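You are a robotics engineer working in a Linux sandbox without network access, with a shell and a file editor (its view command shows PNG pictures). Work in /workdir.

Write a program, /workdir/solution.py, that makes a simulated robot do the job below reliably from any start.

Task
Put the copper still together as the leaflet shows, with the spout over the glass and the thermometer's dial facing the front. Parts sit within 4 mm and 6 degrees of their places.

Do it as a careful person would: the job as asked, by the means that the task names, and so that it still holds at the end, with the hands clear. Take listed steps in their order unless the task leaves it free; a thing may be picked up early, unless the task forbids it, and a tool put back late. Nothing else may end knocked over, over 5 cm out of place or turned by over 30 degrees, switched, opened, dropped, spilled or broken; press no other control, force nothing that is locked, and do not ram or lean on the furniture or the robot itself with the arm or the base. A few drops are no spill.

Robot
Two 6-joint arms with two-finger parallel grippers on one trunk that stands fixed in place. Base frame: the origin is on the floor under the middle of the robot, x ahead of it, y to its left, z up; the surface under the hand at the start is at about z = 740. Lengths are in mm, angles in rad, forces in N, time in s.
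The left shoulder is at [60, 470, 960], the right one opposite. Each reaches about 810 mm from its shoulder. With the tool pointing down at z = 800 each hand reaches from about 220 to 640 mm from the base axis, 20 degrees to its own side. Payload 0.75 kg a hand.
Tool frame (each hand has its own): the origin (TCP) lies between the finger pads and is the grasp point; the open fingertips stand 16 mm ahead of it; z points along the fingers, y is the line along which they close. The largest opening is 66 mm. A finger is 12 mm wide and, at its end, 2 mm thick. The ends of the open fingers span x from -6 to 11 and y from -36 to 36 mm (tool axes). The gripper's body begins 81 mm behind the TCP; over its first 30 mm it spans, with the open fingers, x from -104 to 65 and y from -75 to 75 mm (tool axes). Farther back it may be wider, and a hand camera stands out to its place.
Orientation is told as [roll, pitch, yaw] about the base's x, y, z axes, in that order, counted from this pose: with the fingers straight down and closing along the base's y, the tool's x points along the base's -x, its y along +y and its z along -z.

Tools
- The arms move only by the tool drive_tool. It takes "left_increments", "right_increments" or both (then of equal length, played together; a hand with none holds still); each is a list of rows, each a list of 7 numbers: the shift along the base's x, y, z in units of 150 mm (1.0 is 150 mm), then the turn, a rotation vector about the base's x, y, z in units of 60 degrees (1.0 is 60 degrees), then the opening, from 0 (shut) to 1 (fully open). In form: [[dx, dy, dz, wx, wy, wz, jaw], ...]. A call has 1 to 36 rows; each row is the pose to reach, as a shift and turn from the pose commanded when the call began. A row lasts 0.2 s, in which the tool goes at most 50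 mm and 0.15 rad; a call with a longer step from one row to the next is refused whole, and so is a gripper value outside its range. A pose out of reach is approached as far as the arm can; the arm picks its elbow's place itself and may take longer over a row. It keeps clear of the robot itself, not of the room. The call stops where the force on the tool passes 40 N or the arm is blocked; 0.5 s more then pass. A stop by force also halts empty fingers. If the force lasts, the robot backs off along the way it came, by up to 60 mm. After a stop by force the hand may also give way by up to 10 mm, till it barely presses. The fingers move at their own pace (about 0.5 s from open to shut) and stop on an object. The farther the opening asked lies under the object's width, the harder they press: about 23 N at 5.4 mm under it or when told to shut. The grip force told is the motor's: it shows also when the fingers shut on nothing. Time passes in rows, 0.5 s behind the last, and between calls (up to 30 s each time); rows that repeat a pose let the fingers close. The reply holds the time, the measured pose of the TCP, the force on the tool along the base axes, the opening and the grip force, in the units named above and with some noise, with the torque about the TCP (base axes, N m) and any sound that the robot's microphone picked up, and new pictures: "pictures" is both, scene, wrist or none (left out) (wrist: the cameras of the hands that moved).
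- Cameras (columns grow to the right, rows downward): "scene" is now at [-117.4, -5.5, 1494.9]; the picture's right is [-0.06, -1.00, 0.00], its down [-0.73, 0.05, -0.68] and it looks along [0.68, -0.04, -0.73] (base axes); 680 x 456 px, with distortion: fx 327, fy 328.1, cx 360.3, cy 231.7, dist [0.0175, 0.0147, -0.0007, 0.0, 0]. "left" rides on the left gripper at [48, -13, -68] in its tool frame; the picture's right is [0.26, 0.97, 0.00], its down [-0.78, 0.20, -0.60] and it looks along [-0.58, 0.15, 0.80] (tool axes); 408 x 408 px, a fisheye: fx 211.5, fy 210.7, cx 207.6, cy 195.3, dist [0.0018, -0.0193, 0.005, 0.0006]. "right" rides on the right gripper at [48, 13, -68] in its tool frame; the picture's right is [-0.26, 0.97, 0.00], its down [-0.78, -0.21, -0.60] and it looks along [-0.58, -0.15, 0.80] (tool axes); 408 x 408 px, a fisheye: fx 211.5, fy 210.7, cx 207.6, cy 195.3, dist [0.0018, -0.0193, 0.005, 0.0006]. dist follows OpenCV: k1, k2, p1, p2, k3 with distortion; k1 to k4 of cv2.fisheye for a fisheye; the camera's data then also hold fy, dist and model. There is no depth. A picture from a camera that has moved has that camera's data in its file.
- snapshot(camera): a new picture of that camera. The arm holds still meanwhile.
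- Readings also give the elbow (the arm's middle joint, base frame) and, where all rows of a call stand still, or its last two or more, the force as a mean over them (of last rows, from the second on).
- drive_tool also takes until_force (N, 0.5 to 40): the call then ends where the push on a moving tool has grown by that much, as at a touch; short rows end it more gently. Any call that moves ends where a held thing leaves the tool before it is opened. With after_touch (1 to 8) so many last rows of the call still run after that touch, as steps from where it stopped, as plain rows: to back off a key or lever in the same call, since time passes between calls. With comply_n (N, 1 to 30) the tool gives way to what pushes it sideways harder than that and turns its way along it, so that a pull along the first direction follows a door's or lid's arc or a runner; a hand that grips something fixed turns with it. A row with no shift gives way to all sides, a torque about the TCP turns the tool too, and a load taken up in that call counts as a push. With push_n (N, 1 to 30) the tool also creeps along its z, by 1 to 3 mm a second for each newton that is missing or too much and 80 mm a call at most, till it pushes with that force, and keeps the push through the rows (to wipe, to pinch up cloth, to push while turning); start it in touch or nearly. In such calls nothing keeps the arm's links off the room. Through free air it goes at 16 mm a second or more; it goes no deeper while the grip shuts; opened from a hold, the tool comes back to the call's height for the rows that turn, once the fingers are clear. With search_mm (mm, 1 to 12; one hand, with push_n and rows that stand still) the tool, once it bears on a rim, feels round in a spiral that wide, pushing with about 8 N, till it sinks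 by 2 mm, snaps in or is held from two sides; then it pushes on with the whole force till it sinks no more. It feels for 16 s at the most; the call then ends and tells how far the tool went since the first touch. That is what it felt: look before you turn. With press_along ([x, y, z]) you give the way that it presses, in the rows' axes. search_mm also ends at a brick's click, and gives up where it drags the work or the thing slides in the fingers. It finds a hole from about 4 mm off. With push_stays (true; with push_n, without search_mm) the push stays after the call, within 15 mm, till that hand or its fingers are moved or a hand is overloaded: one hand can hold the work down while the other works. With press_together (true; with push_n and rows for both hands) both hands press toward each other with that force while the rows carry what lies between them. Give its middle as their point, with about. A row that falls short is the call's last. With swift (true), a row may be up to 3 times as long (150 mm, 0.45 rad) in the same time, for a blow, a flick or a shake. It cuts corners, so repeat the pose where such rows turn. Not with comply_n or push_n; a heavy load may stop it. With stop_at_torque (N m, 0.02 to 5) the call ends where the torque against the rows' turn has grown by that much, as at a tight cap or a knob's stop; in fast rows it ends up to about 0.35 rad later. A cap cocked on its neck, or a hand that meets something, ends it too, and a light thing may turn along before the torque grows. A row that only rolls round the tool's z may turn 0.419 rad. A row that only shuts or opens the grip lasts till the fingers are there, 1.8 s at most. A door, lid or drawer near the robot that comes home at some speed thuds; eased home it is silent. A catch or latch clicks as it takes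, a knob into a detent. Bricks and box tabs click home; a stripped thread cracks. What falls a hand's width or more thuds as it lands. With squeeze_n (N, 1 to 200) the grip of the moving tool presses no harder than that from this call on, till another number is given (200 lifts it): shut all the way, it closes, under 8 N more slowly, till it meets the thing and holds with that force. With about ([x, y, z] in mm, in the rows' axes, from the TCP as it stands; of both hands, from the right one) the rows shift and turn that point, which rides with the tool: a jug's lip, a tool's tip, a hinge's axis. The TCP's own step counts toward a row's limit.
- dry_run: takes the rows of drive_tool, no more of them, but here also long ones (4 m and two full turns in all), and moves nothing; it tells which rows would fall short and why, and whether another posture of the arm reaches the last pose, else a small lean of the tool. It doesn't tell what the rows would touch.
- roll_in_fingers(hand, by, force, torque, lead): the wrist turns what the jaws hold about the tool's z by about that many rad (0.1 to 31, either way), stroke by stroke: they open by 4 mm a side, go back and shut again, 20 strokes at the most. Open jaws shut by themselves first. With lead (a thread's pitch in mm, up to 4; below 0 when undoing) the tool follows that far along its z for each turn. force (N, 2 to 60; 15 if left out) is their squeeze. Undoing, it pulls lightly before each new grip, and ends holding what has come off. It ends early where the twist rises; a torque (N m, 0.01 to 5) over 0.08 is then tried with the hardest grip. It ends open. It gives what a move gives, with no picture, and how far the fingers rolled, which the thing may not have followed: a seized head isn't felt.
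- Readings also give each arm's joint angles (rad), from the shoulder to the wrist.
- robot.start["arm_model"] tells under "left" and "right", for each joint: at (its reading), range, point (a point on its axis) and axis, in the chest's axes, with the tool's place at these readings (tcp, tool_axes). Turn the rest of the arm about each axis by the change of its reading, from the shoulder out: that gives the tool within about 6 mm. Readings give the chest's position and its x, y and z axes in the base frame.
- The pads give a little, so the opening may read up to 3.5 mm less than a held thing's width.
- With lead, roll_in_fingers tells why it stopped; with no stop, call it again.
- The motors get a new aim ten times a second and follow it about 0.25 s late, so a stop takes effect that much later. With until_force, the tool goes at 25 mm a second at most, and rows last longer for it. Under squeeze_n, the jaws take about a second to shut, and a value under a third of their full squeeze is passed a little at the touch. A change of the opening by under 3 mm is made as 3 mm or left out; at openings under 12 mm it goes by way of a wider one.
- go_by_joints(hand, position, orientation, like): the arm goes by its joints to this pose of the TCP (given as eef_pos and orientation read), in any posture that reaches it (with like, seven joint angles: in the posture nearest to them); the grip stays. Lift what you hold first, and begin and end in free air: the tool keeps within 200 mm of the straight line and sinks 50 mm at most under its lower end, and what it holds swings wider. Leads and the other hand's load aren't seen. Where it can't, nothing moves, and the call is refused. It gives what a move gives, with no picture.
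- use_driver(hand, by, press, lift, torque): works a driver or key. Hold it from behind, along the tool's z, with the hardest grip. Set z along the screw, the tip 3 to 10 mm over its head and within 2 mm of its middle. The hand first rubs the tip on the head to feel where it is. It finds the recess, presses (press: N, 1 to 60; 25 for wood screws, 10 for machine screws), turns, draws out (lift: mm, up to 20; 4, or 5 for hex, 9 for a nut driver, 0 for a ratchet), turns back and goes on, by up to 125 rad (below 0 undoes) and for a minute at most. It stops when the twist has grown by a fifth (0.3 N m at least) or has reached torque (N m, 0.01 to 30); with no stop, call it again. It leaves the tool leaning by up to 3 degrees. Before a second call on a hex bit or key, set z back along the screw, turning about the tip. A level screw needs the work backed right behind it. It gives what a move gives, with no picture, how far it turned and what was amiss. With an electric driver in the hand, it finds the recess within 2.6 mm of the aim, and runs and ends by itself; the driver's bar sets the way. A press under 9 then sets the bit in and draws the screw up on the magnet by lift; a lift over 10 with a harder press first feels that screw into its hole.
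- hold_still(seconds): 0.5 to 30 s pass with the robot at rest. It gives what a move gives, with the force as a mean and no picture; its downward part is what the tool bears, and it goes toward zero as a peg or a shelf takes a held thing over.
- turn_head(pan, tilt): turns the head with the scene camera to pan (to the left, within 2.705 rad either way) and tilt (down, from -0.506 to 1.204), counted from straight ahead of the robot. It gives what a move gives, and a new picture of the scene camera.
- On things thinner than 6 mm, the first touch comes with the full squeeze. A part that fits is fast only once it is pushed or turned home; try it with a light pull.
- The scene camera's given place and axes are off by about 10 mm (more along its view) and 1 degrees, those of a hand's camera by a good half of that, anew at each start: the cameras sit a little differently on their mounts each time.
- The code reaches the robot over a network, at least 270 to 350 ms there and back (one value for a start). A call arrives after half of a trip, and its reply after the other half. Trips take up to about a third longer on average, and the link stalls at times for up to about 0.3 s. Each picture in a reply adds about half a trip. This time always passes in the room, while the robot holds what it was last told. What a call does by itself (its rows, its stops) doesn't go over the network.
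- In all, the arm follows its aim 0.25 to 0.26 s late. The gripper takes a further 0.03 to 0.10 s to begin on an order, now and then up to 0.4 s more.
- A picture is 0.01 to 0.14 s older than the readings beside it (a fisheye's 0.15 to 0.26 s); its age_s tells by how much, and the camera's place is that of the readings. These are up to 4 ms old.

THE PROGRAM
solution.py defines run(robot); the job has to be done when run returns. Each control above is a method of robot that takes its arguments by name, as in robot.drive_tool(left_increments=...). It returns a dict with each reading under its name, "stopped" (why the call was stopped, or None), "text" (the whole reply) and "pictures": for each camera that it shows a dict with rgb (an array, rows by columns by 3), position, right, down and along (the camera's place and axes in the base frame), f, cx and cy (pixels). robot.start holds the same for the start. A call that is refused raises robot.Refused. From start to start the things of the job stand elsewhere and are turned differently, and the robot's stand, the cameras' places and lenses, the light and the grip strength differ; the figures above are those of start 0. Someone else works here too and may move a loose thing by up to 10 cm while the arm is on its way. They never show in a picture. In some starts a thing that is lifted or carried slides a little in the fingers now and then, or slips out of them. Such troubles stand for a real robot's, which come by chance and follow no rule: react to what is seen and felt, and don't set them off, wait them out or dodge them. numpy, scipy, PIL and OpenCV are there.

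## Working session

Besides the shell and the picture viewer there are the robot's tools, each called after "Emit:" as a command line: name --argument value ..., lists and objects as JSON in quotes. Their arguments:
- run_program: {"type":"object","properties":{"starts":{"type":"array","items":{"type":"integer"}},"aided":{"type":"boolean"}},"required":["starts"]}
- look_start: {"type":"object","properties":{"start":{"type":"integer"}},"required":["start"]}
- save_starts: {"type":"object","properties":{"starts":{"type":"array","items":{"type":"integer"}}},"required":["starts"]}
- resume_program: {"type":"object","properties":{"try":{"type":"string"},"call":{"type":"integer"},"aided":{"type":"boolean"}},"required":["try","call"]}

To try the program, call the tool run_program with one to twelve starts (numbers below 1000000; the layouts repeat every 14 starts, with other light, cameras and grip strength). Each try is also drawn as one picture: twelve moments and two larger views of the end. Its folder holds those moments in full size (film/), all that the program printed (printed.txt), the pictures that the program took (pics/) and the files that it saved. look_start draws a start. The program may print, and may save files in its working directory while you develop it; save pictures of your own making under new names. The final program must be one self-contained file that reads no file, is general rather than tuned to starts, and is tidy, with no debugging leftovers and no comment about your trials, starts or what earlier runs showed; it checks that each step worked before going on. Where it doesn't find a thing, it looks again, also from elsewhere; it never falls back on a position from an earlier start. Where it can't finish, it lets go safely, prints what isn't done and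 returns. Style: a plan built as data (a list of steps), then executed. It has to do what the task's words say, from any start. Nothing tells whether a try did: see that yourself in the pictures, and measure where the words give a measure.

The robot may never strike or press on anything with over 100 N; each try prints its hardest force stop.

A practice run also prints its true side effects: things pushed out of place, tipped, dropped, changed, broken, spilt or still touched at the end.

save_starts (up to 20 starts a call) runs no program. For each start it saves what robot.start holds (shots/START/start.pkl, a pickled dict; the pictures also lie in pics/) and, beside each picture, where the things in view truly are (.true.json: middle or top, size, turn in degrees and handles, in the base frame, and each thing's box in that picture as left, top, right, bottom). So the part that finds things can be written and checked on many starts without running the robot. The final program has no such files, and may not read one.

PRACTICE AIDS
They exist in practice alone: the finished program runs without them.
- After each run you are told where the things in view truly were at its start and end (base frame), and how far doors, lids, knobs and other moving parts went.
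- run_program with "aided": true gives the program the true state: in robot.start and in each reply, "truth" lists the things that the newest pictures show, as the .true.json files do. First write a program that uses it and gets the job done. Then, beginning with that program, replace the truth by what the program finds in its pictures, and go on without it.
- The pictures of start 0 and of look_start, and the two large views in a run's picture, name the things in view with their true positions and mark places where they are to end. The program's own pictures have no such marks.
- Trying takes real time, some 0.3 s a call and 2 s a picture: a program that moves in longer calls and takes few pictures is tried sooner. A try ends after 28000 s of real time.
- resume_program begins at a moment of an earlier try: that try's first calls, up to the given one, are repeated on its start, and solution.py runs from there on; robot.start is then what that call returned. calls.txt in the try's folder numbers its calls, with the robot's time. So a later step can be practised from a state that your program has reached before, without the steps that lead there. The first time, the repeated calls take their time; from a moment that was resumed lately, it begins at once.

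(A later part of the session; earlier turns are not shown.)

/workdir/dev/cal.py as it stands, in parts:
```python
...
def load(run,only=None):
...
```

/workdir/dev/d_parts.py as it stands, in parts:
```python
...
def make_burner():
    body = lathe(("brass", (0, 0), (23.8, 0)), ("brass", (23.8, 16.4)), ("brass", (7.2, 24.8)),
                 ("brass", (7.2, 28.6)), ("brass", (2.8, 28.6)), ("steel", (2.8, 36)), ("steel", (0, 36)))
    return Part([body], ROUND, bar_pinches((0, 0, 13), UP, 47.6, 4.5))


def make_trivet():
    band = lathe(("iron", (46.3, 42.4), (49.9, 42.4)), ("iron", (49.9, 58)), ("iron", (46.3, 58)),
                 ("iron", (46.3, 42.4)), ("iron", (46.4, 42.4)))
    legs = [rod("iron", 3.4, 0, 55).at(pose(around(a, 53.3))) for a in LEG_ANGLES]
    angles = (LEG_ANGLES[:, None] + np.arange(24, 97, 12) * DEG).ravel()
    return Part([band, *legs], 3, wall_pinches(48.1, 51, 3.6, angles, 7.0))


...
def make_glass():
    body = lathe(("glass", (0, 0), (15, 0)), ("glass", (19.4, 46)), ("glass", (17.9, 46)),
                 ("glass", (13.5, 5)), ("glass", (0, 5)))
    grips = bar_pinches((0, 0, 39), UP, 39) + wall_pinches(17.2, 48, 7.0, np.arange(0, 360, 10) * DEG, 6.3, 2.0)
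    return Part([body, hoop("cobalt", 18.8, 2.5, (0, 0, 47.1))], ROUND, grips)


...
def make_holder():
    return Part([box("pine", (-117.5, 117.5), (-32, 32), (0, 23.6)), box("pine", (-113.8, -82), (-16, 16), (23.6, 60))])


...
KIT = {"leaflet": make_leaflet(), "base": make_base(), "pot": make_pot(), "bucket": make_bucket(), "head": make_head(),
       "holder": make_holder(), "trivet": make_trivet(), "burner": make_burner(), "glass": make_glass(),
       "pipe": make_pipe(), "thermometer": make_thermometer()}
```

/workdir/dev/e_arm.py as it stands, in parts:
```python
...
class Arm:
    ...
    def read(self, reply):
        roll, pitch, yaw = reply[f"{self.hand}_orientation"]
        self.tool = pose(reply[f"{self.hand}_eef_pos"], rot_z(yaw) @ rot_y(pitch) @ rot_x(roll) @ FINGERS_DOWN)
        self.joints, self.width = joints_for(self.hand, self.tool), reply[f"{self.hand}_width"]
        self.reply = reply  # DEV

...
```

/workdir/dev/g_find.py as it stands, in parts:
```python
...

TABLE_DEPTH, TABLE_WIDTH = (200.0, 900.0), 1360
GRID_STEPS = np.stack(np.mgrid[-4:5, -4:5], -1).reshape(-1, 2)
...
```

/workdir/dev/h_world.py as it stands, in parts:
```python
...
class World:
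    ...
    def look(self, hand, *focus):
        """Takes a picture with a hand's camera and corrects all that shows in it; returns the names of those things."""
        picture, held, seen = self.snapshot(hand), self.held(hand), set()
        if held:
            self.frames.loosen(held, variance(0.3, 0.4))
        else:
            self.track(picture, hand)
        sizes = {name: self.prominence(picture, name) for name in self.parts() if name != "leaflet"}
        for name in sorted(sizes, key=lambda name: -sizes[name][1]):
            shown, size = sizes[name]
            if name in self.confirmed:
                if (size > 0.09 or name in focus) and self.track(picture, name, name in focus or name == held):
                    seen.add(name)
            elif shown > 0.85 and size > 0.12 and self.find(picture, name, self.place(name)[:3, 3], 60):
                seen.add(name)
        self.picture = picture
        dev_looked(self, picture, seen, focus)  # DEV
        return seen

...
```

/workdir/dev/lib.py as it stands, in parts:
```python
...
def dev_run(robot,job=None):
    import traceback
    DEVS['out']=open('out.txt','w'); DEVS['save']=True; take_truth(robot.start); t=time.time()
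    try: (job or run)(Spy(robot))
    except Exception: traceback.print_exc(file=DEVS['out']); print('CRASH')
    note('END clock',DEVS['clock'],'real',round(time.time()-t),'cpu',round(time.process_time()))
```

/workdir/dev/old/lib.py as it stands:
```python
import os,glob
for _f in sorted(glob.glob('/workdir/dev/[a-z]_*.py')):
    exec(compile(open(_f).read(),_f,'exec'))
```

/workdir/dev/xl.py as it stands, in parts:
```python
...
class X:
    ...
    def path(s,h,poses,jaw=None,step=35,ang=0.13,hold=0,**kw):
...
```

```bash
cd /workdir/dev; cat j_act.py k_run.py lib.py t13.py t14.py
```

```text
# ---------------------------------------------------------------- acting

PARKED = {hand: np.array([side * 0.6, 0, 1.45, 0, 1.65, side * 0.6]) for hand, side in zip(HANDS, (1, -1))}
PRESS = 2.5  # how far below its place a part is aimed
SEATED = 2.5, 4 * DEG


class Hitch(Exception):
    """A move didn't work out as planned."""


class Worker:
    """Looks for parts, takes them and sets them down, checking each move in the pictures."""

    def __init__(self, robot):
        self.robot, self.world, self.parked = robot, World(robot), set()

    def follow(self, hand, path, speed, free=True):
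        self.parked.discard(hand)
        done = self.world.arms[hand].follow(path, speed, free)
        self.world.sync(hand)
        if not done and free:
            raise Hitch(f"the {hand} arm was stopped")

    def travel(self, hand, joints):
        path = route(self.world, hand, joints)
        if path is None:
            raise Hitch(f"the {hand} arm has no free way")
        self.follow(hand, path, 30.0 if self.world.held(hand) else 42.0)

    def park(self, *hands):
        for hand in hands:
            if hand not in self.parked:
                self.travel(hand, PARKED[hand])
                self.parked.add(hand)

    def reach(self, hand, gripper):
        """Brings the gripper to a pose, or as near as the arm can, with the other arm out of the way."""
        self.park(*(other for other in HANDS if other != hand))
        self.travel(hand, raised(self.world, hand, gripper, 0))

    def nudge(self, hand, gripper, speed=10.0, free=True):
        """A short straight move."""
        here = self.world.place(hand)
        count = int(gap(here, gripper)[0] / 25) + 1
        path = self.world.joints_for(hand, np.array([blend(here, gripper, (k + 1) / count) for k in range(count)]))
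        self.follow(hand, np.clip(path, JOINT_LOW - 0.05, JOINT_HIGH + 0.02), speed, free)

    def view(self, point, distance, tried, facing=None):
        """Puts a hand's camera where it sees the point, from another side than those tried; returns the hand."""
        choice = viewpoint(self.world, point, distance, tried, facing)
        if choice is None:
            raise Hitch("no hand can get a view")
        hand, gripper = choice
        self.reach(hand, gripper)
        self.open_wide(hand)
        tried.append(self.world.place(f"{hand} camera")[:3, 3])
        return hand

    def open_wide(self, hand):
        if self.world.arms[hand].opening < MAX_OPENING:
            self.world.arms[hand].set_jaws(MAX_OPENING)

    def centre(self, name):
        return carry(self.world.place(name), KIT[name].shape.centre)

    def survey(self):
        """Finds the parts from above, and learns where each hand's camera and fingers truly are."""
        world = self.world
        for hand in HANDS:
            self.follow(hand, [PARKED[hand]], 42.0)
        self.parked.update(HANDS)
        self.robot.turn_head(pan=0.0, tilt=0.75)
        world.overview(KIT)
        for hand, side in zip(HANDS, (1, -1)):
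            for x, y, lean in ((360, 130, 10), (500, 250, 25), (400, 400, 0)):
                turn = rot_z(np.arctan2(side * (y - 470), x - 60)) @ rot_y(-lean * DEG)
                self.reach(hand, pose((x, side * y, TABLE_Z + 210), turn @ FINGERS_DOWN))
                world.arms[hand].set_jaws(15.0 if x == 500 else MAX_OPENING)
                world.look(hand)

    def locate(self, name):
        """Makes sure from near where a part is, searching farther and farther afield if it isn't there."""
        world = self.world
        for spot, reach, distance in self.likely_spots(name):
            tried = []
            for _ in range(2):
                hand = self.view(spot, distance, tried)
                seen = world.look(hand, name)
                on_table = name not in world.parts() or world.frames.parent[name] is None
                if world.find(world.picture, name, spot, reach) if on_table else name in seen:
                    if self.confirm(name, tried):
                        return
        raise Hitch(f"the {name} can't be found")

    def likely_spots(self, name):
        world = self.world
        if name in world.parts():
            yield self.centre(name), 130, 70 + KIT[name].shape.radius
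            world.forget(name)
        self.park(*HANDS)
        if world.overview([name]):
            yield self.centre(name), 80, 70 + KIT[name].shape.radius
            world.forget(name)
        for y, x in itertools.product((-450, -250, 0, 250, 450), (650, 400)):
            yield np.array([x, y, TABLE_Z]), 170, 200

    def confirm(self, name, tried):
        """The small thermometer has to show alike from two sides, and to show which face is its dial."""
        world = self.world
        if name != "thermometer":
            return True
        for _ in range(4):
            before = world.place(name)
            hand = self.view(self.centre(name), 70, tried, None if world.dial_odds > 1 else before[:3, 1])
            seen = world.look(hand, name)
            if not (world.find(world.picture, name, before[:3, 3], 30) if world.frames.parent[name] is None else name in seen):
                return False
            far, turn = gap(before, KIT[name].likest(world.place(name), before))
            if far < 4 and turn < 12 * DEG and world.dial_odds > 1:
                return True
        return False

    def take(self, name, moves):
        """Grips a part as planned and lifts it clear."""
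        world, hand, planned = self.world, moves.hand, self.world.place(name)
        arm, part = world.arms[hand], KIT[name]

        def grasp(back):
            place = part.likest(world.place(name), planned)
            far, turn = gap(place, planned)
            if far > 12 or turn > 10 * DEG:
                raise Hitch(f"the {name} has moved")
            return backed(swivelled(place, moves.swivel) @ moves.grip, back)

        self.reach(hand, grasp(80))
        for back in (28, 0, 0):
            if name not in world.look(hand, name):
                raise Hitch(f"the {name} isn't where it was")
            if back:
                arm.set_jaws(opening_for(moves.width, TAKING))
            far, turn = gap(world.place(hand), grasp(back))
            note(f"    approach {back}: off {far:.1f} mm {turn / DEG:.1f} deg")  # DEV
            if far > 2 or turn > 2 * DEG:
                self.nudge(hand, grasp(back), 10.0, back > 0)
        arm.set_jaws(0)
        world.sync(hand)
        grip = inverse(swivelled(world.place(name), moves.swivel)) @ world.place(hand)
        centred = pose(inverse(moves.grip)[:3, 3] * (0, 1, 0) + inverse(grip)[:3, 3] * (1, 0, 1), grip[:3, :3].T)
        note(f"    closed: width {arm.width:.1f} of {moves.width}, grip off", untwist(inverse(moves.grip) @ grip) / (1, 1, 1, DEG, DEG, DEG))  # DEV
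        if not max(moves.width - 6.5, 0.3) < arm.width < moves.width + 4:
            raise Hitch(f"the fingers missed the {name}")
        world.frames.put(name, hand, centred, variance(1.2, 2.0 + abs(moves.swivel) / DEG / 3))
        self.nudge(hand, shifted(world.place(hand), (0, 0, 12 + HOVER)), 6.0)
        self.watch(hand)

    def watch(self, hand, *focus):
        """Looks at the held part, and makes sure that it is still in the fingers."""
        name = self.world.held(hand)
        seen = self.world.look(hand, name, *focus)
        note("    held", name, untwist(self.world.frames.between(name, hand)) / (1, 1, 1, DEG, DEG, DEG), f"width {self.world.arms[hand].width:.1f}") if DEVS["verbose"] else 0  # DEV
        if name not in seen:
            raise Hitch(f"the {name} has slipped")

    def set_down(self, name, hand, station):
        """Lowers the held part into its place, tries again where it catches, and lets go."""
        world = self.world
        near = [other for other in (station.parent, *(other for _, other, _ in station.mates)) if other]

        def holding(height):
            return shifted(station.place(world), (0, 0, height)) @ world.frames.between(hand, name)

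        def off():
            return untwist(inverse(station.place(world)) @ world.place(name))

        self.reach(hand, holding(station.entry + HOVER))
        self.watch(hand, *near)
        for attempt in range(6):
            for _ in range(3):
                self.nudge(hand, holding(station.entry + 5))
                self.watch(hand, *near)
                note("    over", off() / (1, 1, 1, DEG, DEG, DEG))  # DEV
                if gap(world.place(hand), holding(station.entry + 5))[0] < 3:
                    break
            self.nudge(hand, holding(-PRESS), 4.0, False)
            world.jostle(*near)
            self.watch(hand, *near)
            note("    down", off() / (1, 1, 1, DEG, DEG, DEG), world.arms[hand].reply[f"{hand}_contact_force"])  # DEV
            if (world.place(name) - station.place(world))[2, 3] < SEATED[0]:
                return self.let_go(hand, station.parent, *near)
            self.nudge(hand, shifted(world.place(hand), (0, 0, 6)), 5.0)
        raise Hitch(f"the {name} doesn't go into its place")

    def let_go(self, hand, parent, *near):
        world, arm, name = self.world, self.world.arms[hand], self.world.held(hand)
        arm.set_jaws(opening_for(arm.width + 2, LEAVING))
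        if name:
            world.frames.put(name, parent, world.frames.between(name, parent), variance(1.0, 1.5))
        self.nudge(hand, backed(world.place(hand)), 8.0)
        if name:
            world.jostle(*near)
            world.look(hand, name, *near)


# ---------------------------------------------------------------- the job


class Seat:
    """One step of the leaflet: a part, its place on the base, and the turns of it that are as good."""

    def __init__(self, name, at, entry, turns=1, mates=()):
        self.name, self.text = name, f"put the {name} in its place"
        station = Station("base", pose(at), entry, mates)
        self.goals = [station.turned(k * 2 * np.pi / turns) for k in range(turns)]

    def holds(self, world):
        if self.name not in world.parts() or world.frames.parent[self.name] != "base":
            return False
        place = world.place(self.name)
        gaps = [gap(place, goal.place(world)) for goal in self.goals]
        far, turn = min(gaps, key=lambda pair: pair[1])
        if len(gaps) == ROUND:
            turn = np.arccos(min(place[2, 2], 1))
        note(f"  check {self.name}: {far:.1f} mm {turn / DEG:.1f} deg; in base", world.frames.between(self.name, "base")[:3, 3], dev_seat(self.name))  # DEV
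        return far < SEATED[0] and turn < SEATED[1]

    def stopovers(self, world):
        rests = KIT[self.name].rests
        stations = table_stations(world, self.name, {"pipe": rests[1:3], "thermometer": rests[1:2]}.get(self.name, rests[:1]))
        if self.name == "thermometer":
            stations += [self.goals[0].turned(angle * DEG, 1.0) for angle in range(30, 331, 30)]
        return stations

    def attempt(self, worker):
        world = worker.world
        worker.locate(self.name)
        if self.holds(world):
            return
        moves = Moves(world, self.name, self.goals, lambda: self.stopovers(world))
        note(f"  plan {self.name}: {moves.hand} cost {moves.cost:.1f} width {moves.width} swivel {moves.swivel / DEG:.0f} tilt {np.arccos(-(world.place(self.name) @ moves.grip)[2, 2]) / DEG:.0f}")  # DEV
        if not np.isfinite(moves.cost):
            raise Hitch(f"no hand can move the {self.name}")
        worker.take(self.name, moves)
        station = moves.destination(world.frames.between(moves.hand, self.name))
        if station is None:
            raise Hitch(f"the {self.name} can't be set down in this grip")
        note("  to", station.parent, station.local[:3, 3], round(heading(station.local) / DEG))  # DEV
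        worker.set_down(self.name, moves.hand, station)


PLAN = [
    Seat("burner", (-85, 0, 16.4), 4, ROUND),
    Seat("trivet", (-85, 0, 10), 7, 3),
    Seat("pot", (-85, 0, 65), 4, 2, [((0, 0, 0), "trivet", (0, 0, 55.3))]),
    Seat("head", (-85, 0, 135), 19, ROUND, [((0, 0, 18.4), "pot", (0, 0, 88))]),
    Seat("glass", (131.3, 0, 16.4), 4, ROUND),
    Seat("bucket", (55, 0, 73), 6),
    Seat("pipe", (-15, 0, 165), 12, 1, [((-PIN_X, 0, 48), "head", (0, 0, 78)), ((PIN_X, 0, 12), "bucket", (0, 0, 104))]),
    Seat("thermometer", (-55, 0, 282), 12, 1, [((0, 0, -22), "pipe", (-40, 0, 95))]),
]


def run(robot):
    worker = Worker(robot)
    DEVS["worker"] = worker  # DEV
    worker.survey()
    worker.locate("base")
    for step in PLAN:
        for _ in range(3):
            try:
                step.attempt(worker)
            except Hitch as hitch:
                note("HITCH", hitch)  # DEV
                for hand in HANDS:
                    if worker.world.held(hand):
                        worker.let_go(hand, "base")
            if step.holds(worker.world):
                break
    worker.park(*HANDS)
import os,glob,pickle,time
os.environ.setdefault('OPENBLAS_NUM_THREADS','1')
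DEVS=dict(out=None,shots=[],truth={},verbose=False,clock=0,save=False,n=0)
def note(*a): print(*a,file=DEVS['out'],flush=True)
for _f in sorted(glob.glob('/workdir/dev/[a-z]_*.py')):
    exec(compile(open(_f).read(),_f,'exec'))
cv2.setNumThreads(1)
np.set_printoptions(precision=1,suppress=True,linewidth=200)
NAMES={'still base':'base','spirit burner':'burner','iron trivet':'trivet','copper pot':'pot','onion head':'head','tasting glass':'glass','cooling bucket':'bucket','swan neck pipe':'pipe','pipe holder':'holder','dial thermometer':'thermometer'}
CEN=dict(base=(0,0,39.5),burner=(0,0,18),trivet=(0,3.5,29),pot=(0,0,44),head=(0,0,39),glass=(0,0,24),bucket=(20.5,0,52),pipe=(0,0,47.5),holder=(0,0,30),thermometer=(0,0,-8.5))
def true_pose(t):
    n=NAMES[t['name']]; R=rot_z(t['yaw']*DEG)
    if n=='thermometer' and t['tilt']>80: R=R@rot_x(-90*DEG)
    elif n=='thermometer' and t['tilt']>40: R=R@rot_y(t['tilt']*DEG)
    return n,pose(np.array(t['centre'])-R@CEN[n],R)
def take_truth(reply):
    for t in reply.get('truth') or []:
        if t['name'] in NAMES: DEVS['truth'][NAMES[t['name']]]=t
def err(name,place):
    t=DEVS['truth'].get(name)
    if t is None: return '-'
    T=true_pose(t)[1]; place=KIT[name].likest(place,T)
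    return f"{carry(place,CEN[name])-t['centre']} yaw {wrap(heading(place)-heading(T))/DEG:.1f} tilt {np.arccos(np.clip(place[2,2],-1,1))/DEG:.1f}/{t['tilt']}"
import copy
def dev_shot(w,picture,reply):
    take_truth(reply); DEVS['n']+=1; picture.n=DEVS['n']; picture.marks=[]; picture.log=[]
    if DEVS['save']:
        d=dict(reply['pictures'][picture.eye.split()[0]]); d['rgb']=cv2.imencode('.png',d['rgb'])[1]
        st={k:copy.deepcopy(v) for k,v in w.__dict__.items() if k not in('robot','arms','picture')}
        pickle.dump(dict(pic=d,eye=picture.eye,state=st,truth=dict(DEVS['truth']),arms={h:(a.joints,a.width) for h,a in w.arms.items()}),open(f'w{picture.n:03d}.pkl','wb'))
def restore(f):
    d=pickle.load(open(f,'rb')); w=World.__new__(World); w.__dict__.update(d['state'])
    class A: pass
    w.arms={}
    for h,(j,wd) in d['arms'].items(): a=A(); a.joints,a.width=j,wd; w.arms[h]=a
    d['pic']['rgb']=cv2.imdecode(d['pic']['rgb'],1); p=Picture(d['pic']); p.eye=d['eye']; p.marks=[]; p.log=[]; p.n=0; DEVS['truth']=d['truth']; w.snapshot=lambda c:p
    return w,p
def dev_fit(w,picture,name,fit):
    e=fit.edges; px=picture.project(carry(inverse(w.place(picture.eye))@fit.place@inverse(fit.at),e.points))
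    picture.marks.append((name,px,e.support(np.sum((px-e.pixels)*e.normal,1),1.)))
    picture.log.append(f'{name[:4]} {fit.support:.2f}/{fit.surprise:.1f}')
def dev_miss(w,picture,name,fit):
    if fit.count: picture.log.append(f'{name[:4].upper()}! {fit.support:.2f}/{fit.surprise:.1f}'); picture.marks.append((name,fit.edges.pixels,np.zeros(len(fit.edges))-1))
def dev_looked(w,picture,seen,focus):
    note(f'   #{picture.n} {picture.eye[0]}',' '.join(picture.log),*([focus[0],err(focus[0],w.place(focus[0]))] if focus and focus[0] in w.parts() else []))
    if DEVS['save']: cv2.imwrite(f'v{picture.n:03d}.jpg',drawn(picture))
def dev_trial(name,score,place,fit):
    if DEVS['verbose']>1: note(f'        trial {name} {score:.2f} sup {fit.support:.2f} n {fit.count}',fit.place[:3,3],err(name,fit.place))
def dev_side(w,picture):
    t=DEVS['truth'].get('thermometer')
    return '' if t is None else 'true: '+('dial' if carry(inverse(true_pose(t)[1]),w.place(picture.eye)[:3,3])[1]<0 else 'back')
def dev_seat(name):
    t=DEVS['truth']
    if name not in t or 'base' not in t: return ''
    T=inverse(true_pose(t['base'])[1])@true_pose(t[name])[1]
    return f"true {T[:3,3]} yaw {heading(T)/DEG:.0f} tilt {t[name]['tilt']}"
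def drawn(picture,scale=2):
    im=cv2.resize(picture.rgb[:,:,::-1].astype(np.uint8),None,fx=scale,fy=scale,interpolation=cv2.INTER_CUBIC)
    for name,px,s in picture.marks:
        for u,v in zip(px,s): cv2.circle(im,tuple((((u+.5)*scale-.5)*8).round().astype(int)),5,(0,255,0) if v>.3 else (255,0,255) if v>=0 else (0,0,255),-1,cv2.LINE_AA,3)
    return np.ascontiguousarray(im[::-1,::-1]) if picture.fisheye else im
class Spy:
    def __init__(s,r): s.r=r; s.start=r.start; s.Refused=r.Refused; s.calls=0
    def __getattr__(s,k):
        def f(**kw):
            s.calls+=1; r=getattr(s.r,k)(**kw); take_truth(r); DEVS['clock']=r.get('clock',DEVS['clock'])
            snd=[l for l in r.get('text','').split('\n') if 'sound' in l.lower() or 'heard' in l.lower()]
            if snd: note('SOUND',s.calls,snd)
            return r
        return f
def dev_run(robot,job=None):
    import traceback
    DEVS['out']=open('out.txt','w'); DEVS['save']=True; take_truth(robot.start); t=time.time()
    try: (job or run)(Spy(robot))
    except Exception: traceback.print_exc(file=DEVS['out']); print('CRASH')
    note('END clock',DEVS['clock'],'real',round(time.time()-t),'cpu',round(time.process_time()))
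from lib import *
import sys
class Fake:
    def __init__(s,d): s.start=d['start']; s.r=None
    def snapshot(s,camera): return dict(pictures={camera:s.r['pic']},truth=s.r['truth'])
def feed(w,r):
    w.robot.r=r
    for h in HANDS: w.arms[h].joints=r['joints'][h]; w.arms[h].width=r['width'][h]; w.sync(h)
if __name__=='__main__':
  DEVS['verbose']=int(sys.argv[1]); ims=[]
  for f in sorted(glob.glob('../runs/00[89]_*/log.pkl'))[:int(sys.argv[2])]:
    d=pickle.load(open(f,'rb')); DEVS['truth']={}
    for r in d['log']: take_truth(r)
    w=World(Fake(d)); feed(w,d['log'][1]); t=time.time(); print(f,set(KIT)-set(w.overview(KIT)),time.time()-t)
    for r in d['log'][2:]:
        feed(w,r); w.look(r['cam']); ims.append(drawn(w.picture,1))
    print(time.time()-t)
    for n in w.parts(): print('  ',n,n in w.confirmed,err(n,w.place(n)))
  from sheet import sheet; sheet(ims[:10],'../pics/s.png',4)
from t13 import *
from sheet import sheet
ims=[]
for f in sorted(glob.glob('../runs/00[89]_*/log.pkl'))[1:]:
    d=pickle.load(open(f,'rb')); DEVS['truth']={}
    for r in d['log']: take_truth(r)
    w=World(Fake(d)); feed(w,d['log'][1]); w.overview(list(KIT)[:6]); pic=w.snapshot('scene')
    for n in ('trivet','thermometer'):
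        if n=='thermometer': w.overview(list(KIT)[6:10])
        S=Search(pic,w.place(pic.eye),w.bodies(pic.eye),w.table,KIT[n],w.table,769)
        o=S.odds[np.unique(KIT[n].paint)].max(0); im=cv2.applyColorMap(((o+3)*42).astype(np.uint8),cv2.COLORMAP_JET)
        for k,s in enumerate(S.chart.spots(o,S.radius,4)):
            c=((s-S.chart.corner)/S.chart.cell).astype(int); cv2.circle(im,(int(c[1]),int(c[0])),14+4*k,(255,255,255),1)
        ims.append(cv2.resize(im[::-1,::-1],(640,360),interpolation=cv2.INTER_AREA))
        print(n,DEVS['truth'][n]['centre'],[(round(s),p[:2,3].round().tolist()) for s,p in S.candidates(KIT[n].rests,4)[:5]])
sheet(ims,'../pics/s.png',2)
```

View /workdir/start0/pics/000_scene.png

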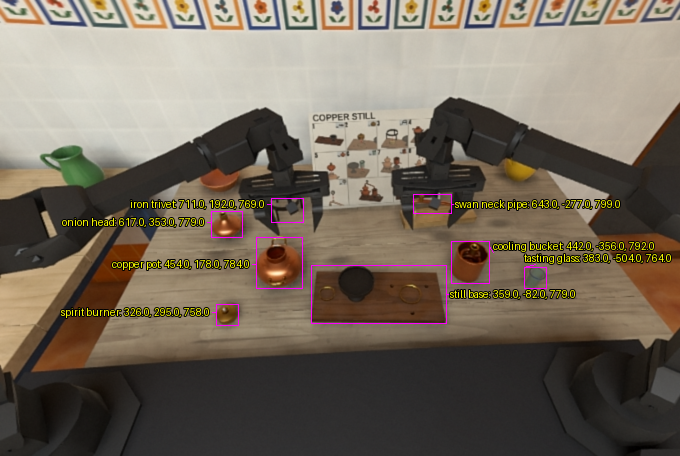

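```bash
cd /workdir; cat > solution.py <<'E'
import sys
sys.path.insert(0,'/workdir/dev')
import lib
def run(robot):
    lib.dev_run(robot)
E
cat dev/sheet.py; ls runs; python3 - <<'E'
import json,glob
for s in range(14):
    d=json.load(open(glob.glob(f'/workdir/shots/{s}/pics/*scene*.true.json')[0]))
    d=d if isinstance(d,list) else d.get('things',d)
    print(s,' '.join(f"{t['name'].split()[-1][:4]}({t['centre'][0]:.0f},{t['centre'][1]:.0f},{t['yaw']:.0f})" for t in d if t['name'].split()[-1] in 'base burner trivet pot head glass bucket holder thermometer'.split()))
E
```

```text
import pickle,sys,cv2,numpy as np
def sheet(ims,out,cols=4,labels=None):
    ims=[np.ascontiguousarray(i) for i in ims]
    for k,i in enumerate(ims):
        if labels: cv2.putText(i,str(labels[k]),(3,14),0,.45,(0,255,255),1)
    while len(ims)%cols: ims.append(np.zeros_like(ims[0]))
    cv2.imwrite(out,np.vstack([np.hstack(ims[k:k+cols]) for k in range(0,len(ims),cols)]))
if __name__=='__main__':
    log=pickle.load(open(sys.argv[1]+'/log.pkl','rb')); ims=[];lb=[]
    for i,r in enumerate(log):
        if r['tag'] and r['tag'][0].startswith(sys.argv[2]):
            p=list(r['pictures'].values())[0]; im=p['rgb'][::-1,::-1,::-1]
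            im=cv2.resize(im[94:334,80:320],None,fx=1.7,fy=1.7,interpolation=cv2.INTER_CUBIC)
            ims.append(im); lb.append((i,)+tuple(r['tag'][1:]))
    sheet(ims[:9],'/tmp/s.png',3,lb)
002_start1
003_start1
004_start5
005_start2
005_start3
005_start4
006_start0
006_start7
008_start14
009_start15
009_start16
009_start17
009_start18
0 base(359,-82,87) burn(326,295,93) triv(711,192,-51) pot(454,178,4) head(617,353,-132) glas(383,-504,141) buck(442,-356,-63) ther(799,-394,160)
1 base(458,39,-27) burn(593,364,80) triv(751,336,-134) pot(462,324,-177) head(564,474,-2) glas(419,-256,-95) buck(747,-346,-67) ther(609,-367,-92)
2 base(452,-56,0) burn(623,147,140) triv(526,309,143) pot(322,326,-116) head(725,322,-59) glas(404,-383,-124) buck(445,-262,70) ther(706,-367,-138) hold(640,-284,-80)
3 base(481,89,161) burn(552,271,-162) triv(581,391,95) pot(315,359,-61) head(756,501,84) glas(500,-302,-58) buck(457,-133,96) ther(597,-479,87) hold(612,-230,-93)
4 base(446,-23,174) burn(780,299,-91) triv(656,232,-97) pot(482,225,-13) head(517,395,-128) glas(539,-379,-66) buck(516,-263,109) ther(610,-480,-95) hold(656,-320,-92)
5 base(338,20,90) burn(432,481,-16) triv(646,229,-7) pot(457,272,-2) head(630,454,133) glas(457,-381,151) buck(348,-241,67) ther(667,-335,-72) hold(638,-245,-72)
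6 base(436,13,10) burn(558,316,149) triv(679,274,157) pot(414,221,88) head(626,455,145) glas(416,-419,-170) buck(408,-232,101) ther(792,-389,178) hold(624,-283,-86)
7 base(423,-60,-160) burn(532,132,132) triv(651,236,-66) pot(407,306,17) head(737,382,-173) glas(471,-509,-43) buck(493,-321,8) ther(633,-477,-32)
8 base(377,28,-2) burn(432,461,-178) triv(679,289,89) pot(440,310,-10) head(649,513,-146) glas(544,-252,-9) buck(484,-152,-5) ther(642,-344,-40) hold(650,-213,-91)
9 base(451,-3,-151) burn(714,337,-85) triv(607,231,2) pot(388,275,6) head(404,523,-28) glas(517,-371,-89) buck(323,-254,135) ther(642,-468,-52)
10 base(470,-5,0) burn(348,368,48) triv(646,315,52) pot(410,226,147) head(618,483,138) glas(515,-407,-67) buck(399,-285,-12) ther(650,-432,-5) hold(596,-283,-86)
11 base(351,-121,-76) burn(514,487,-113) triv(626,106,35) pot(356,269,166) head(510,298,-175) glas(376,-435,-107) buck(628,-50,-10) ther(524,-476,-107) hold(602,-258,-108)
12 base(395,-114,-59) burn(449,331,42) triv(589,178,26) pot(383,198,-14) head(613,396,125) glas(443,-387,-40) buck(736,-341,-62) ther(660,-305,-45) hold(593,-246,-91)
13 base(346,-73,-98) burn(652,-91,1) triv(618,169,-124) pot(329,238,-24) head(513,339,95) glas(457,-424,-114) buck(311,-387,17) ther(626,-415,-131) hold(647,-280,-104)
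```

```bash
cd /workdir/dev; python3 - <<'E'
import re
s=open('d_parts.py').read()
s=s.replace('''"holder": make_holder(), "trivet": make_trivet(), "burner": make_burner(), "glass": make_glass(),''','''"holder": make_holder(), "burner": make_burner(), "glass": make_glass(), "trivet": make_trivet(),''')
open('d_parts.py','w').write(s)
s=open('h_world.py').read()
s=s.replace("elif shown > 0.85 and size > 0.12","elif shown > (0.55 if name in ('base', 'holder') else 0.85) and size > 0.12".replace("'",'"'))
open('h_world.py','w').write(s)
s=open('g_find.py').read()
s=s.replace("TABLE_DEPTH, TABLE_WIDTH = (200.0, 900.0), 1360","TABLE_DEPTH, TABLE_WIDTH = (235.0, 900.0), 1360")
open('g_find.py','w').write(s)
E
timeout 500 python3 t13.py 0 2
```

```text
../runs/008_start14/log.pkl set() 6.039372444152832
   #2 l left 0.76/2.2 head 0.67/2.0
   #3 l left 0.90/0.6 pot 0.88/1.9 head 0.93/0.3
   #4 l left 0.82/0.6 head 0.67/1.4
   #5 l left 0.88/0.5 triv 0.94/0.7 head 0.63/2.5
   #6 l left 0.87/0.8 base 0.75/2.1 pot 0.79/2.0 hold 0.93/0.5 pipe 0.88/0.7 triv 0.91/0.9
   #7 r righ 0.79/2.2 hold 0.75/2.3 buck 0.82/2.6 pipe 0.90/0.3 base 0.61/1.2
   #8 r righ 0.90/0.8 hold 0.97/0.3 buck 0.82/0.6 base 0.59/0.2
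   #9 r righ 0.75/0.6 hold 0.87/2.0 pipe 0.84/0.8
   #10 r righ 0.86/0.5 hold 0.86/1.1 pipe 0.86/1.0 triv 0.83/0.5
   #11 r righ 0.84/0.5 base 0.64/1.5 hold 0.90/0.7 pot 0.85/0.4 pipe 0.78/0.6 triv 0.91/1.3
10.007176160812378
   leaflet False -
   base True [-24.1  -5.6   0.5] yaw -1.2 tilt 0.1/0
   pot True [-20.6  -4.7   0. ] yaw -0.6 tilt 0.0/0
   bucket True [-26.8  -7.2   0.1] yaw -0.3 tilt 0.0/0
   head True [-18.   -7.3  -0. ] yaw 0.0 tilt 0.1/0
   holder True [-25.9  -9.   -0.1] yaw -0.3 tilt 0.0/0
   burner False [-19.   -3.4   0. ] yaw -0.0 tilt 0.0/0
   glass False [-29.   -7.8  -0. ] yaw 0.0 tilt 0.0/0
   trivet True [-20.   -9.3  -0. ] yaw -0.5 tilt 0.0/0
   pipe True [-26.6  -9.4   0.5] yaw -0.2 tilt 0.0/0
   thermometer False [-31.   -9.4   0.9] yaw -0.4 tilt 62.7/62
../runs/009_start15/log.pkl {'trivet'} 5.409826278686523
   #13 l left 0.84/3.4 pot 0.83/2.1 head 0.67/0.8
   #14 l left 0.86/1.0 pot 0.91/0.6 head 0.94/0.1
   #15 l left 0.87/0.8 head 0.65/1.6
   #16 l left 0.88/0.6
   #17 l left 0.84/0.8 base 0.88/1.6 hold 0.91/0.7 pipe 0.77/0.4 buck 0.69/0.7
   #18 r righ 0.81/2.2 hold 0.77/0.9 pipe 0.85/0.3 buck 0.69/1.1
   #19 r righ 0.89/0.8 hold 0.60/0.8
   #20 r righ 0.82/0.5 hold 0.61/0.9 buck 0.73/1.1 pipe 0.92/0.3
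   #21 r righ 0.86/0.4 pipe 0.80/0.3 hold 0.67/0.5 buck 0.72/1.0 base 0.67/0.9
   #22 r righ 0.82/0.4 base 0.83/1.1 hold 0.75/0.8 pipe 0.81/0.6 buck 0.78/0.4
9.051868677139282
   leaflet False -
   base True [ 8.8 -6.4  0.6] yaw -0.1 tilt 0.0/0
   pot True [ 9.3 -5.5 -0.1] yaw -0.2 tilt 0.1/0
   bucket True [19.7  0.9 -0. ] yaw 43.4 tilt 0.0/0
   head True [11.5 -3.7  0. ] yaw -0.0 tilt 0.0/0
   holder True [ 8.2 -8.7  0. ] yaw -0.3 tilt 0.0/0
   burner False [12.5 -5.8 -0. ] yaw -0.0 tilt 0.0/0
   glass False [ 6.5 -7.9 -0. ] yaw -0.0 tilt 0.0/0
   pipe True [ 7.9 -8.8  0.5] yaw -0.1 tilt 0.0/0
   thermometer False [  3.6 -10.8  -0.5] yaw 23.9 tilt 0.0/0
```

Emit:
run_program --starts '[2]' --aided true

```text
start 2: the program ran to its end; ended at 779 s after 360 calls; force stops 0; side effects: ws head on the floor; picture: runs/010_start2/film.png
truly, at the start (base frame, mm): still base middle [452.0, -56.0, 779.0], turned 0.0 degrees; spirit burner middle [623.0, 147.0, 758.0], turned 140.0 degrees; iron trivet middle [526.0, 309.0, 769.0], turned 143.0 degrees; copper pot middle [322.0, 326.0, 784.0], turned -116.0 degrees; onion head middle [725.0, 322.0, 779.0], turned -59.0 degrees; tasting glass middle [404.0, -383.0, 764.0], turned -124.0 degrees; cooling bucket middle [445.0, -262.0, 792.0], turned 70.0 degrees; swan neck pipe middle [635.0, -257.0, 799.0], turned -80.0 degrees; dial thermometer middle [706.0, -367.0, 766.0], turned -138.0 degrees; pipe holder middle [640.0, -284.0, 770.0], turned -80.0 degrees
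truly, at the end (base frame, mm): still base middle [453.0, -57.0, 779.0], turned 1.0 degrees; spirit burner middle [369.0, -59.0, 774.0], turned 130.0 degrees; iron trivet middle [366.0, -61.0, 777.0], turned 121.0 degrees; copper pot middle [448.0, 35.0, 795.0], turned 55.0 degrees; onion head middle [618.0, -822.0, 32.0], turned 102.0 degrees; tasting glass middle [585.0, -55.0, 780.0], turned 95.0 degrees; cooling bucket middle [527.0, -57.0, 864.0], turned 0.0 degrees; swan neck pipe middle [725.0, -224.0, 748.0], turned -103.0 degrees; dial thermometer middle [706.0, -367.0, 766.0], turned -138.0 degrees
```

```bash
cd /workdir/runs/010_start2; cut -c1-220 out.txt | head -150
```

```text
   #2 l left 0.85/1.6 base 0.82/1.5 hold 0.90/1.1 triv 0.94/1.2 pipe 0.83/0.4
   #3 l left 0.89/0.6 base 0.85/0.7 triv 0.96/0.7 hold 0.78/1.2 pipe 0.80/0.6
   #4 l left 0.89/0.6 triv 0.96/1.1 base 1.00/0.2
   #5 r righ 0.76/1.9 base 0.91/1.2 hold 0.96/0.6 pipe 0.87/0.2 triv 0.86/0.8
   #6 r righ 0.81/0.9 base 0.89/1.1 hold 0.92/0.5 pipe 0.81/0.3
   #7 r righ 0.81/0.5 hold 0.95/0.1 buck 0.82/0.6 base 0.68/0.2 pipe 0.81/0.3
   #8 r righ 0.82/0.3 base 0.90/0.4 hold 0.90/0.2 pipe 0.84/0.4 pot 0.98/0.2 buck 0.93/0.6 triv 0.92/0.3 base [10.5  0.1  0.5] yaw 0.8 tilt 0.0/0
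   #9 l left 0.88/0.4 base 0.89/0.6 burn 0.86/0.6 burner [9.6 2.9 0. ] yaw -0.0 tilt 0.0/0
  plan burner: left cost 1.5 width 47.6 swivel 0 tilt 24
   #10 l left 0.88/0.4 base 0.78/0.3 burn 0.90/0.4 burner [9.6 3.  0. ] yaw -0.0 tilt 0.0/0
    approach 28: off 52.0 mm 0.6 deg
   #11 l left 0.88/0.3 burn 0.82/0.6 base 0.99/0.2 burner [9.3 3.  0. ] yaw -0.0 tilt 0.0/0
    approach 0: off 28.9 mm 0.5 deg
   #12 l left 0.89/0.3 burn 0.61/1.1 burner [9.1 3.  0.1] yaw 0.0 tilt 0.0/0
    approach 0: off 7.0 mm 0.6 deg
    closed: width 46.8 of 47.6, grip off [ 5.3 -0.   4.3 -0.   0.3 -0.3]
   #13 l burn 0.66/0.7 base 0.83/0.2 burner [9.  2.9 0.3] yaw -0.0 tilt 1.7/0
HITCH the burner can't be set down in this grip
   #14 l left 0.90/0.3 base 0.75/0.3 BURN! 0.01/0.0 burner [11.9  2.9 32.4] yaw -0.0 tilt 1.7/0
  check burner: 329.7 mm 1.7 deg; in base [172.2 205.6  32.4] true [168.  205.    0.5] yaw 140 tilt 0
   #15 l left 0.89/0.3 base 0.84/0.3 hold 0.80/0.1 BURN! 0.02/0.2 burner [11.9  3.  32.4] yaw -0.0 tilt 1.7/0
      jump burner 0.25 1.4 -> 0.60 [ -2.2   0.  -20.   -1.3  -0.6   0. ]
   #16 l left 0.91/0.2 base 0.81/0.6 triv 0.93/0.9 pot 0.63/0.6 burn 0.60/4.7 burner [ 8.5  3.5 13.1] yaw -0.0 tilt 1.1/0
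  check burner: 327.5 mm 1.1 deg; in base [169.6 206.   13.6] true [168.  205.    0.5] yaw 140 tilt 0
  plan burner: left cost 1.4 width 47.6 swivel 0 tilt 24
      jump burner 0.24 0.3 -> 0.90 [ -0.5   0.8 -11.9  -0.   -2.5   0. ]
   #17 l left 0.88/0.1 base 0.94/0.9 burn 0.90/2.6 burner [6.9 4.4 1.3] yaw -0.0 tilt 1.7/0
    approach 28: off 68.2 mm 7.1 deg
   #18 l left 0.89/0.1 base 0.96/0.3 burn 0.83/0.9 burner [7.3 4.2 0.7] yaw -0.0 tilt 1.2/0
HITCH the burner has moved
  check burner: 327.8 mm 1.2 deg; in base [169.2 206.5   1.2] true [168.  205.    0.5] yaw 140 tilt 0
   #19 l left 0.88/0.1 base 0.93/0.5 burn 0.90/0.6 burner [7.4 4.  0.5] yaw -0.0 tilt 1.5/0
  check burner: 327.9 mm 1.5 deg; in base [169.3 206.4   1. ] true [168.  205.    0.5] yaw 140 tilt 0
  plan burner: left cost 1.4 width 47.6 swivel 0 tilt 17
   #20 l left 0.91/0.2 base 0.71/0.6 triv 0.89/0.9 pot 0.58/0.3 burn 0.85/1.2 burner [7.3 3.2 0.4] yaw -0.0 tilt 1.5/0
    approach 28: off 52.1 mm 4.0 deg
   #21 l left 0.92/0.2 base 0.63/0.5 burn 0.89/0.9 burner [7.4 3.2 0.6] yaw -0.0 tilt 1.0/0
    approach 0: off 32.8 mm 0.6 deg
   #22 l left 0.91/0.2 base 0.71/0.5 burn 0.85/1.2 burner [7.3 3.3 0.7] yaw 0.0 tilt 0.6/0
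    approach 0: off 2.9 mm 0.3 deg
    closed: width 46.2 of 47.6, grip off [ 1.6  1.1 -3.  -0.3  0.1 -0.4]
   #23 l base 0.51/0.1 burn 0.89/0.5 pot 0.91/0.1 burner [7.1 3.1 0.9] yaw -0.0 tilt 0.9/0
  to base [-85.    0.   16.4] -10
   #24 l base 0.84/0.9 burn 0.73/0.4 burner [ 9.5 -0.4  1.8] yaw 0.0 tilt 1.0/2
   #25 l base 0.81/0.6 burn 0.89/0.3 burner [ 9.2 -0.3  1.5] yaw 0.0 tilt 0.7/1
    over [-2.5 -0.2  5.   0.6  0.3 -0.2]
   #26 l base 0.83/0.8 burn 0.86/0.2 burner [10.  -0.2  1.5] yaw 0.0 tilt 0.7/0
    over [ 2.5 -1.7 11.  -0.5  0.4  0.5]
   #27 l base 0.80/1.0 burn 0.81/0.2 burner [10.  -0.4  1.4] yaw 0.0 tilt 0.6/1
    over [ 3.8 -2.7 12.9 -0.5  0.   0.2]
   #28 l base 0.83/0.5 burn 0.78/1.3 burner [10.2 -0.5  1.9] yaw -0.0 tilt 1.3/4
    down [ 2.  -0.2  2.5 -0.6 -1.  -0.2] [0.6, -3.3, 12.6]
   #29 l base 0.82/0.5 burn 0.81/0.8 burner [ 9.6 -0.5  1.6] yaw -0.0 tilt 0.2/2
    over [-0.3  1.8  8.2  0.1  0.2 -0.3]
   #30 l base 0.81/1.4 burn 0.80/0.8 burner [ 9.4 -0.1  1.4] yaw -0.0 tilt 0.5/0
    down [ 2.  -1.2  1.  -0.1  0.4 -0.1] [-0.5, 1.1, 2.7]
   #31 l left 0.83/0.6 base 0.89/0.6 burn 0.85/0.7 burner [ 9.1 -0.2  1.7] yaw 0.0 tilt 1.0/0
  check burner: 2.5 mm 1.0 deg; in base [-83.7  -1.7  17.7] true [-84.   -0.5  16.5] yaw 129 tilt 0
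   #32 l left 0.87/0.2 base 0.72/0.7 triv 0.96/0.5 pot 0.63/0.7 HOLD! 0.20/1.5 trivet [5.4 2.5 0. ] yaw 0.7 tilt 0.1/0
  plan trivet: left cost 0.0 width 3.6 swivel 0 tilt 0
   #33 l left 0.86/0.2 triv 0.95/0.6 pot 0.86/0.7 trivet [ 5.4  2.4 -0. ] yaw 0.6 tilt 0.1/0
    approach 28: off 55.9 mm 2.5 deg
   #34 l left 0.91/0.9 triv 0.90/0.8 pot 0.78/0.7 trivet [ 5.4  2.3 -0. ] yaw 0.6 tilt 0.1/0
    approach 0: off 22.4 mm 1.1 deg
   #35 l left 0.93/1.0 triv 0.82/1.0 trivet [ 5.4  2.3 -0. ] yaw 0.6 tilt 0.1/0
    approach 0: off 1.2 mm 0.2 deg
    closed: width 4.3 of 3.6, grip off [ 0.2  1.   1.4  0.   0.2 -0.2]
   #36 l triv 0.86/1.4 pot 0.83/0.6 trivet [ 5.   2.  -0.6] yaw 0.4 tilt 0.4/0
  to base [-85.   0.  10.] 0
   #37 l base 0.78/0.6 triv 0.75/3.5 burn 0.66/1.4 pot 0.63/0.3 trivet [9.3 0.3 0.8] yaw 1.7 tilt 0.9/1
   #38 l base 0.77/0.5 triv 0.74/1.3 burn 0.84/0.9 pot 0.56/0.5 trivet [ 9.1 -0.3  0.6] yaw 1.4 tilt 0.1/1
    over [ 0.5  0.5  8.6  0.2  0.  -0.7]
   #39 l base 0.80/1.1 triv 0.78/0.7 burn 0.82/0.9 pot 0.58/0.4 trivet [ 8.6 -0.4  0.6] yaw 0.6 tilt 0.2/0
    over [ 2.1 -1.6 11.5 -0.1 -0.2 -0.5]
   #40 l base 0.75/0.6 triv 0.74/1.6 burn 0.81/0.5 pot 0.62/0.4 trivet [9.  0.2 0. ] yaw 0.9 tilt 0.2/0
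    down [-0.6  0.2 -2.1 -0.  -0.2 -0.2] [2.6, -3.9, 9.2]
   #41 l left 0.90/1.3 base 0.78/0.8 triv 0.81/0.3 pot 0.69/0.2 burn 0.67/0.5 trivet [ 8.9 -0.   0.2] yaw 0.9 tilt 0.4/0
  check trivet: 2.2 mm 0.5 deg; in base [-85.8   0.1   8. ] true [-86.    0.3   8.5] yaw 119 tilt 0
   #42 l left 0.92/0.5 pot 0.87/1.6 pot [ 5.2  0.2 -0. ] yaw 0.2 tilt 0.1/0
  plan pot: left cost 0.2 width 52.2 swivel 0 tilt 16
   #43 l left 0.89/0.3 pot 0.82/1.0 pot [ 5.2  0.2 -0. ] yaw 0.1 tilt 0.1/0
    approach 28: off 48.3 mm 1.6 deg
   #44 l left 0.92/0.3 pot 0.80/1.0 pot [ 5.2  0.2 -0. ] yaw 0.2 tilt 0.1/0
    approach 0: off 28.6 mm 0.5 deg
   #45 l left 0.89/0.3 pot 0.82/1.1 pot [ 5.3  0.1 -0. ] yaw 0.2 tilt 0.1/0
    approach 0: off 1.5 mm 0.5 deg
    closed: width 52.1 of 52.2, grip off [ 1.3  0.7  0.9 -0.1 -0.1  0.4]
   #46 l pot 0.83/0.3 pot [5.1 0.  0.2] yaw 1.1 tilt 0.7/1
  to base [-85.   0.  65.] 180
STOP left stopped in row 10 (left hand): the held thing left the tool; the commanded pose is now the measured one []
HITCH the left arm was stopped
   #47 l LEFT! 0.26/1.2 POT! 0.05/1.8 base 0.91/0.7 buck 0.74/0.7 pot [-14.6 -77.8 110.6] yaw 29.0 tilt 6.3/90
  check pot: 82.6 mm 20.8 deg; in base [-84.1  52.  127.8] true [-54.7 130.   17.5] yaw -9 tilt 90
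   #48 l left 0.86/0.4 base 0.93/0.3 POT! 0.06/2.4 triv 0.44/0.8 buck 0.72/0.4 pot [-14.5 -77.8 110.5] yaw 29.0 tilt 6.3/90
   #49 r righ 0.90/0.8 base 0.88/0.6 POT! 0.00/0.2 triv 0.81/0.8 pot [-14.6 -77.8 110.5] yaw 29.1 tilt 6.3/90
   #51 l left 0.86/0.5 base 0.80/0.4 triv 0.65/0.8 hold 0.89/0.9 pipe 0.83/0.4 buck 0.76/0.7 burn 0.70/0.6 pot [ 32.8  -5.8 -17. ] yaw 89.9 tilt 0.0/90
   #52 r righ 0.86/0.4 base 0.92/0.3 triv 0.72/0.7 pot [ 32.8  -5.8 -17. ] yaw 89.9 tilt 0.0/90
   #53 r righ 0.81/0.4 hold 0.89/1.0 pipe 0.84/0.3
   #54 r righ 0.83/0.3 hold 0.85/0.5 base 0.97/0.4 pipe 0.72/0.4 buck 0.90/0.5 triv 0.75/0.2
   #55 r righ 0.85/0.3 base 0.79/0.3 hold 0.89/0.7 buck 0.75/0.3 pipe 0.93/0.1 triv 0.63/0.7
   #56 r righ 0.68/0.8 glas 0.74/0.6
   #57 r righ 0.68/0.5 hold 0.84/1.0 pipe 0.85/0.6 buck 0.89/0.6
   #58 r righ 0.80/0.3 hold 0.76/1.1 pipe 0.82/0.6 base 0.75/0.3 buck 0.76/0.5
   #59 r righ 0.84/0.3 hold 0.83/0.4 buck 0.79/0.5 pipe 0.92/0.1 base 0.99/0.5 glas 0.56/0.2
   #60 r righ 0.85/0.4 base 0.90/0.5 hold 0.78/0.6 buck 0.77/0.3 pipe 0.92/0.2 triv 0.80/0.5
   #61 r righ 0.78/0.4 base 0.87/0.6 hold 0.91/0.3 pipe 0.79/0.5
   #62 l left 0.86/0.5 base 0.86/0.4 hold 0.83/0.3 pipe 0.69/0.4 buck 0.73/0.4
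   #63 l left 0.75/0.1 base 0.73/0.4 triv 0.65/1.0 hold 0.91/0.2 buck 0.76/0.4 burn 0.67/0.7
   #64 r righ 0.86/0.3 base 0.85/0.3 triv 0.79/0.6 burn 0.53/0.5
   #65 l left 0.84/0.3 base 0.88/0.1 head 0.68/0.5
  plan pot: left cost inf width 52.2 swivel 0 tilt 0
HITCH no hand can move the pot
   #66 l left 0.92/0.4 POT! 0.13/1.2 pot [465.7 465.4 -17. ] yaw -16.0 tilt 0.0/90
   #67 l left 0.89/0.4 POT! 0.22/1.2 head 0.95/0.8 pot [464.8 465.1 -17. ] yaw -16.0 tilt 0.0/90
   #69 l left 0.85/0.4 base 0.79/0.6 triv 0.77/0.3 hold 0.89/0.4 pipe 0.78/0.4 buck 0.77/0.3 burn 0.73/0.5 pot [ 30.9  -7.3 -17. ] yaw 70.3 tilt 0.0/90
   #70 r righ 0.86/0.2 base 0.94/0.2 triv 0.74/0.3 pot [ 30.9  -7.3 -17. ] yaw 70.3 tilt 0.0/90
   #71 r righ 0.80/0.3 hold 0.92/0.5 pipe 0.67/0.2
  plan pot: right cost 0.5 width 52.2 swivel 0 tilt 24
   #72 r righ 0.59/0.2 POT! 0.04/1.3 pot [ 278.6 -796.7  -17. ] yaw -39.8 tilt 0.0/90
HITCH the pot isn't where it was
   #73 l left 0.82/0.3 head 0.68/0.5 head [ 5.7  3.8 -0. ] yaw 0.0 tilt 0.0/0
  plan head: left cost 4.6 width 20.8 swivel 0 tilt 32
   #74 l left 0.92/0.3 head 0.66/0.3 head [ 5.8  3.9 -0. ] yaw 0.0 tilt 0.1/0
    approach 28: off 51.6 mm 0.6 deg
   #75 l left 0.91/0.7 head 0.65/0.6 head [ 5.8  3.9 -0. ] yaw 0.0 tilt 0.1/0
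    approach 0: off 24.7 mm 0.5 deg
   #76 l left 0.90/0.6 head 0.64/0.7 head [5.6 3.9 0. ] yaw 0.0 tilt 0.1/0
    approach 0: off 4.3 mm 0.3 deg
    closed: width 20.5 of 20.8, grip off [-1.8  0.4 -4.   0.  -0.5 -0.4]
   #77 l head 0.60/1.0 head [ 4.7  3.9 -0.2] yaw 0.0 tilt 0.9/1
  to None [380. 100. 740.] 0
   #78 l base 0.36/1.0 head 0.51/1.9 hold 0.60/0.3 triv 0.59/1.0 pipe 0.59/0.7 head [ 7.1 -0.1  0.1] yaw 0.0 tilt 2.6/3
   #79 l base 0.37/0.3 head 0.52/0.9 hold 0.58/0.4 triv 0.69/0.6 PIPE! 0.24/0.1 head [ 7.5 -0.2 -0.5] yaw 0.0 tilt 0.3/1
    over [ 2.6  1.9  5.5  0.3 -0.1  0.6]
   #80 l base 0.39/0.3 head 0.50/0.8 hold 0.66/0.2 triv 0.70/0.4 PIPE! 0.17/0.2 head [ 7.9  0.5 -0. ] yaw -0.0 tilt 0.3/0
    down [ 0.   0.5 -0.   0.1 -0.2 -0.2] [0.2, -1.8, 5.4]
   #81 l left 0.87/0.6 base 0.48/0.5 head 0.56/0.4 hold 0.80/0.2 triv 0.75/0.9 pipe 0.79/0.1 burn 0.58/0.5 head [6.7 0.6 0.2] yaw -0.0 tilt 0.5/0
   #82 l left 0.89/0.2 base 0.70/0.2 head 0.61/0.4 triv 0.78/1.0 head [6.7 0.5 0.2] yaw -0.0 tilt 0.5/0
  plan head: right cost 0.8 width 20.8 swivel 0 tilt 32
   #83 r righ 0.84/0.6 base 0.78/0.7 triv 0.63/1.3 head 0.62/1.0 burn 0.78/0.8 buck 0.92/0.3 head [6.9 0.5 0.3] yaw -0.0 tilt 0.2/0
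    approach 28: off 43.2 mm 2.9 deg
   #84 r righ 0.85/1.2 base 0.71/0.6 triv 0.65/1.4 head 0.61/1.0 burn 0.76/0.6 head [6.9 0.4 0.5] yaw 0.0 tilt 0.2/0
    approach 0: off 28.4 mm 0.3 deg
   #85 r righ 0.86/1.2 base 0.79/0.3 head 0.65/1.0 triv 0.71/0.7 burn 0.65/0.8 head [6.9 0.4 0.6] yaw 0.0 tilt 0.2/0
    approach 0: off 3.7 mm 0.6 deg
    closed: width 22.0 of 20.8, grip off [-0.7 -0.   1.8 -0.2 -0.1  0.4]
   #86 r base 0.81/0.4 head 0.65/0.5 triv 0.77/0.6 burn 0.70/0.4 head [ 7.6 -0.1  1.4] yaw 0.0 tilt 1.5/1
  to base [-85.   0. 135.] -100
   #87 r head 0.63/0.4 POT! 0.25/1.0 hold 0.41/0.5 head [13.8 -0.8  2.8] yaw -0.0 tilt 0.6/1
   #88 r POT! 0.10/1.5 head 0.65/0.2 hold 0.37/0.4 head [14.1 -0.2  3. ] yaw 0.0 tilt 0.4/0
```

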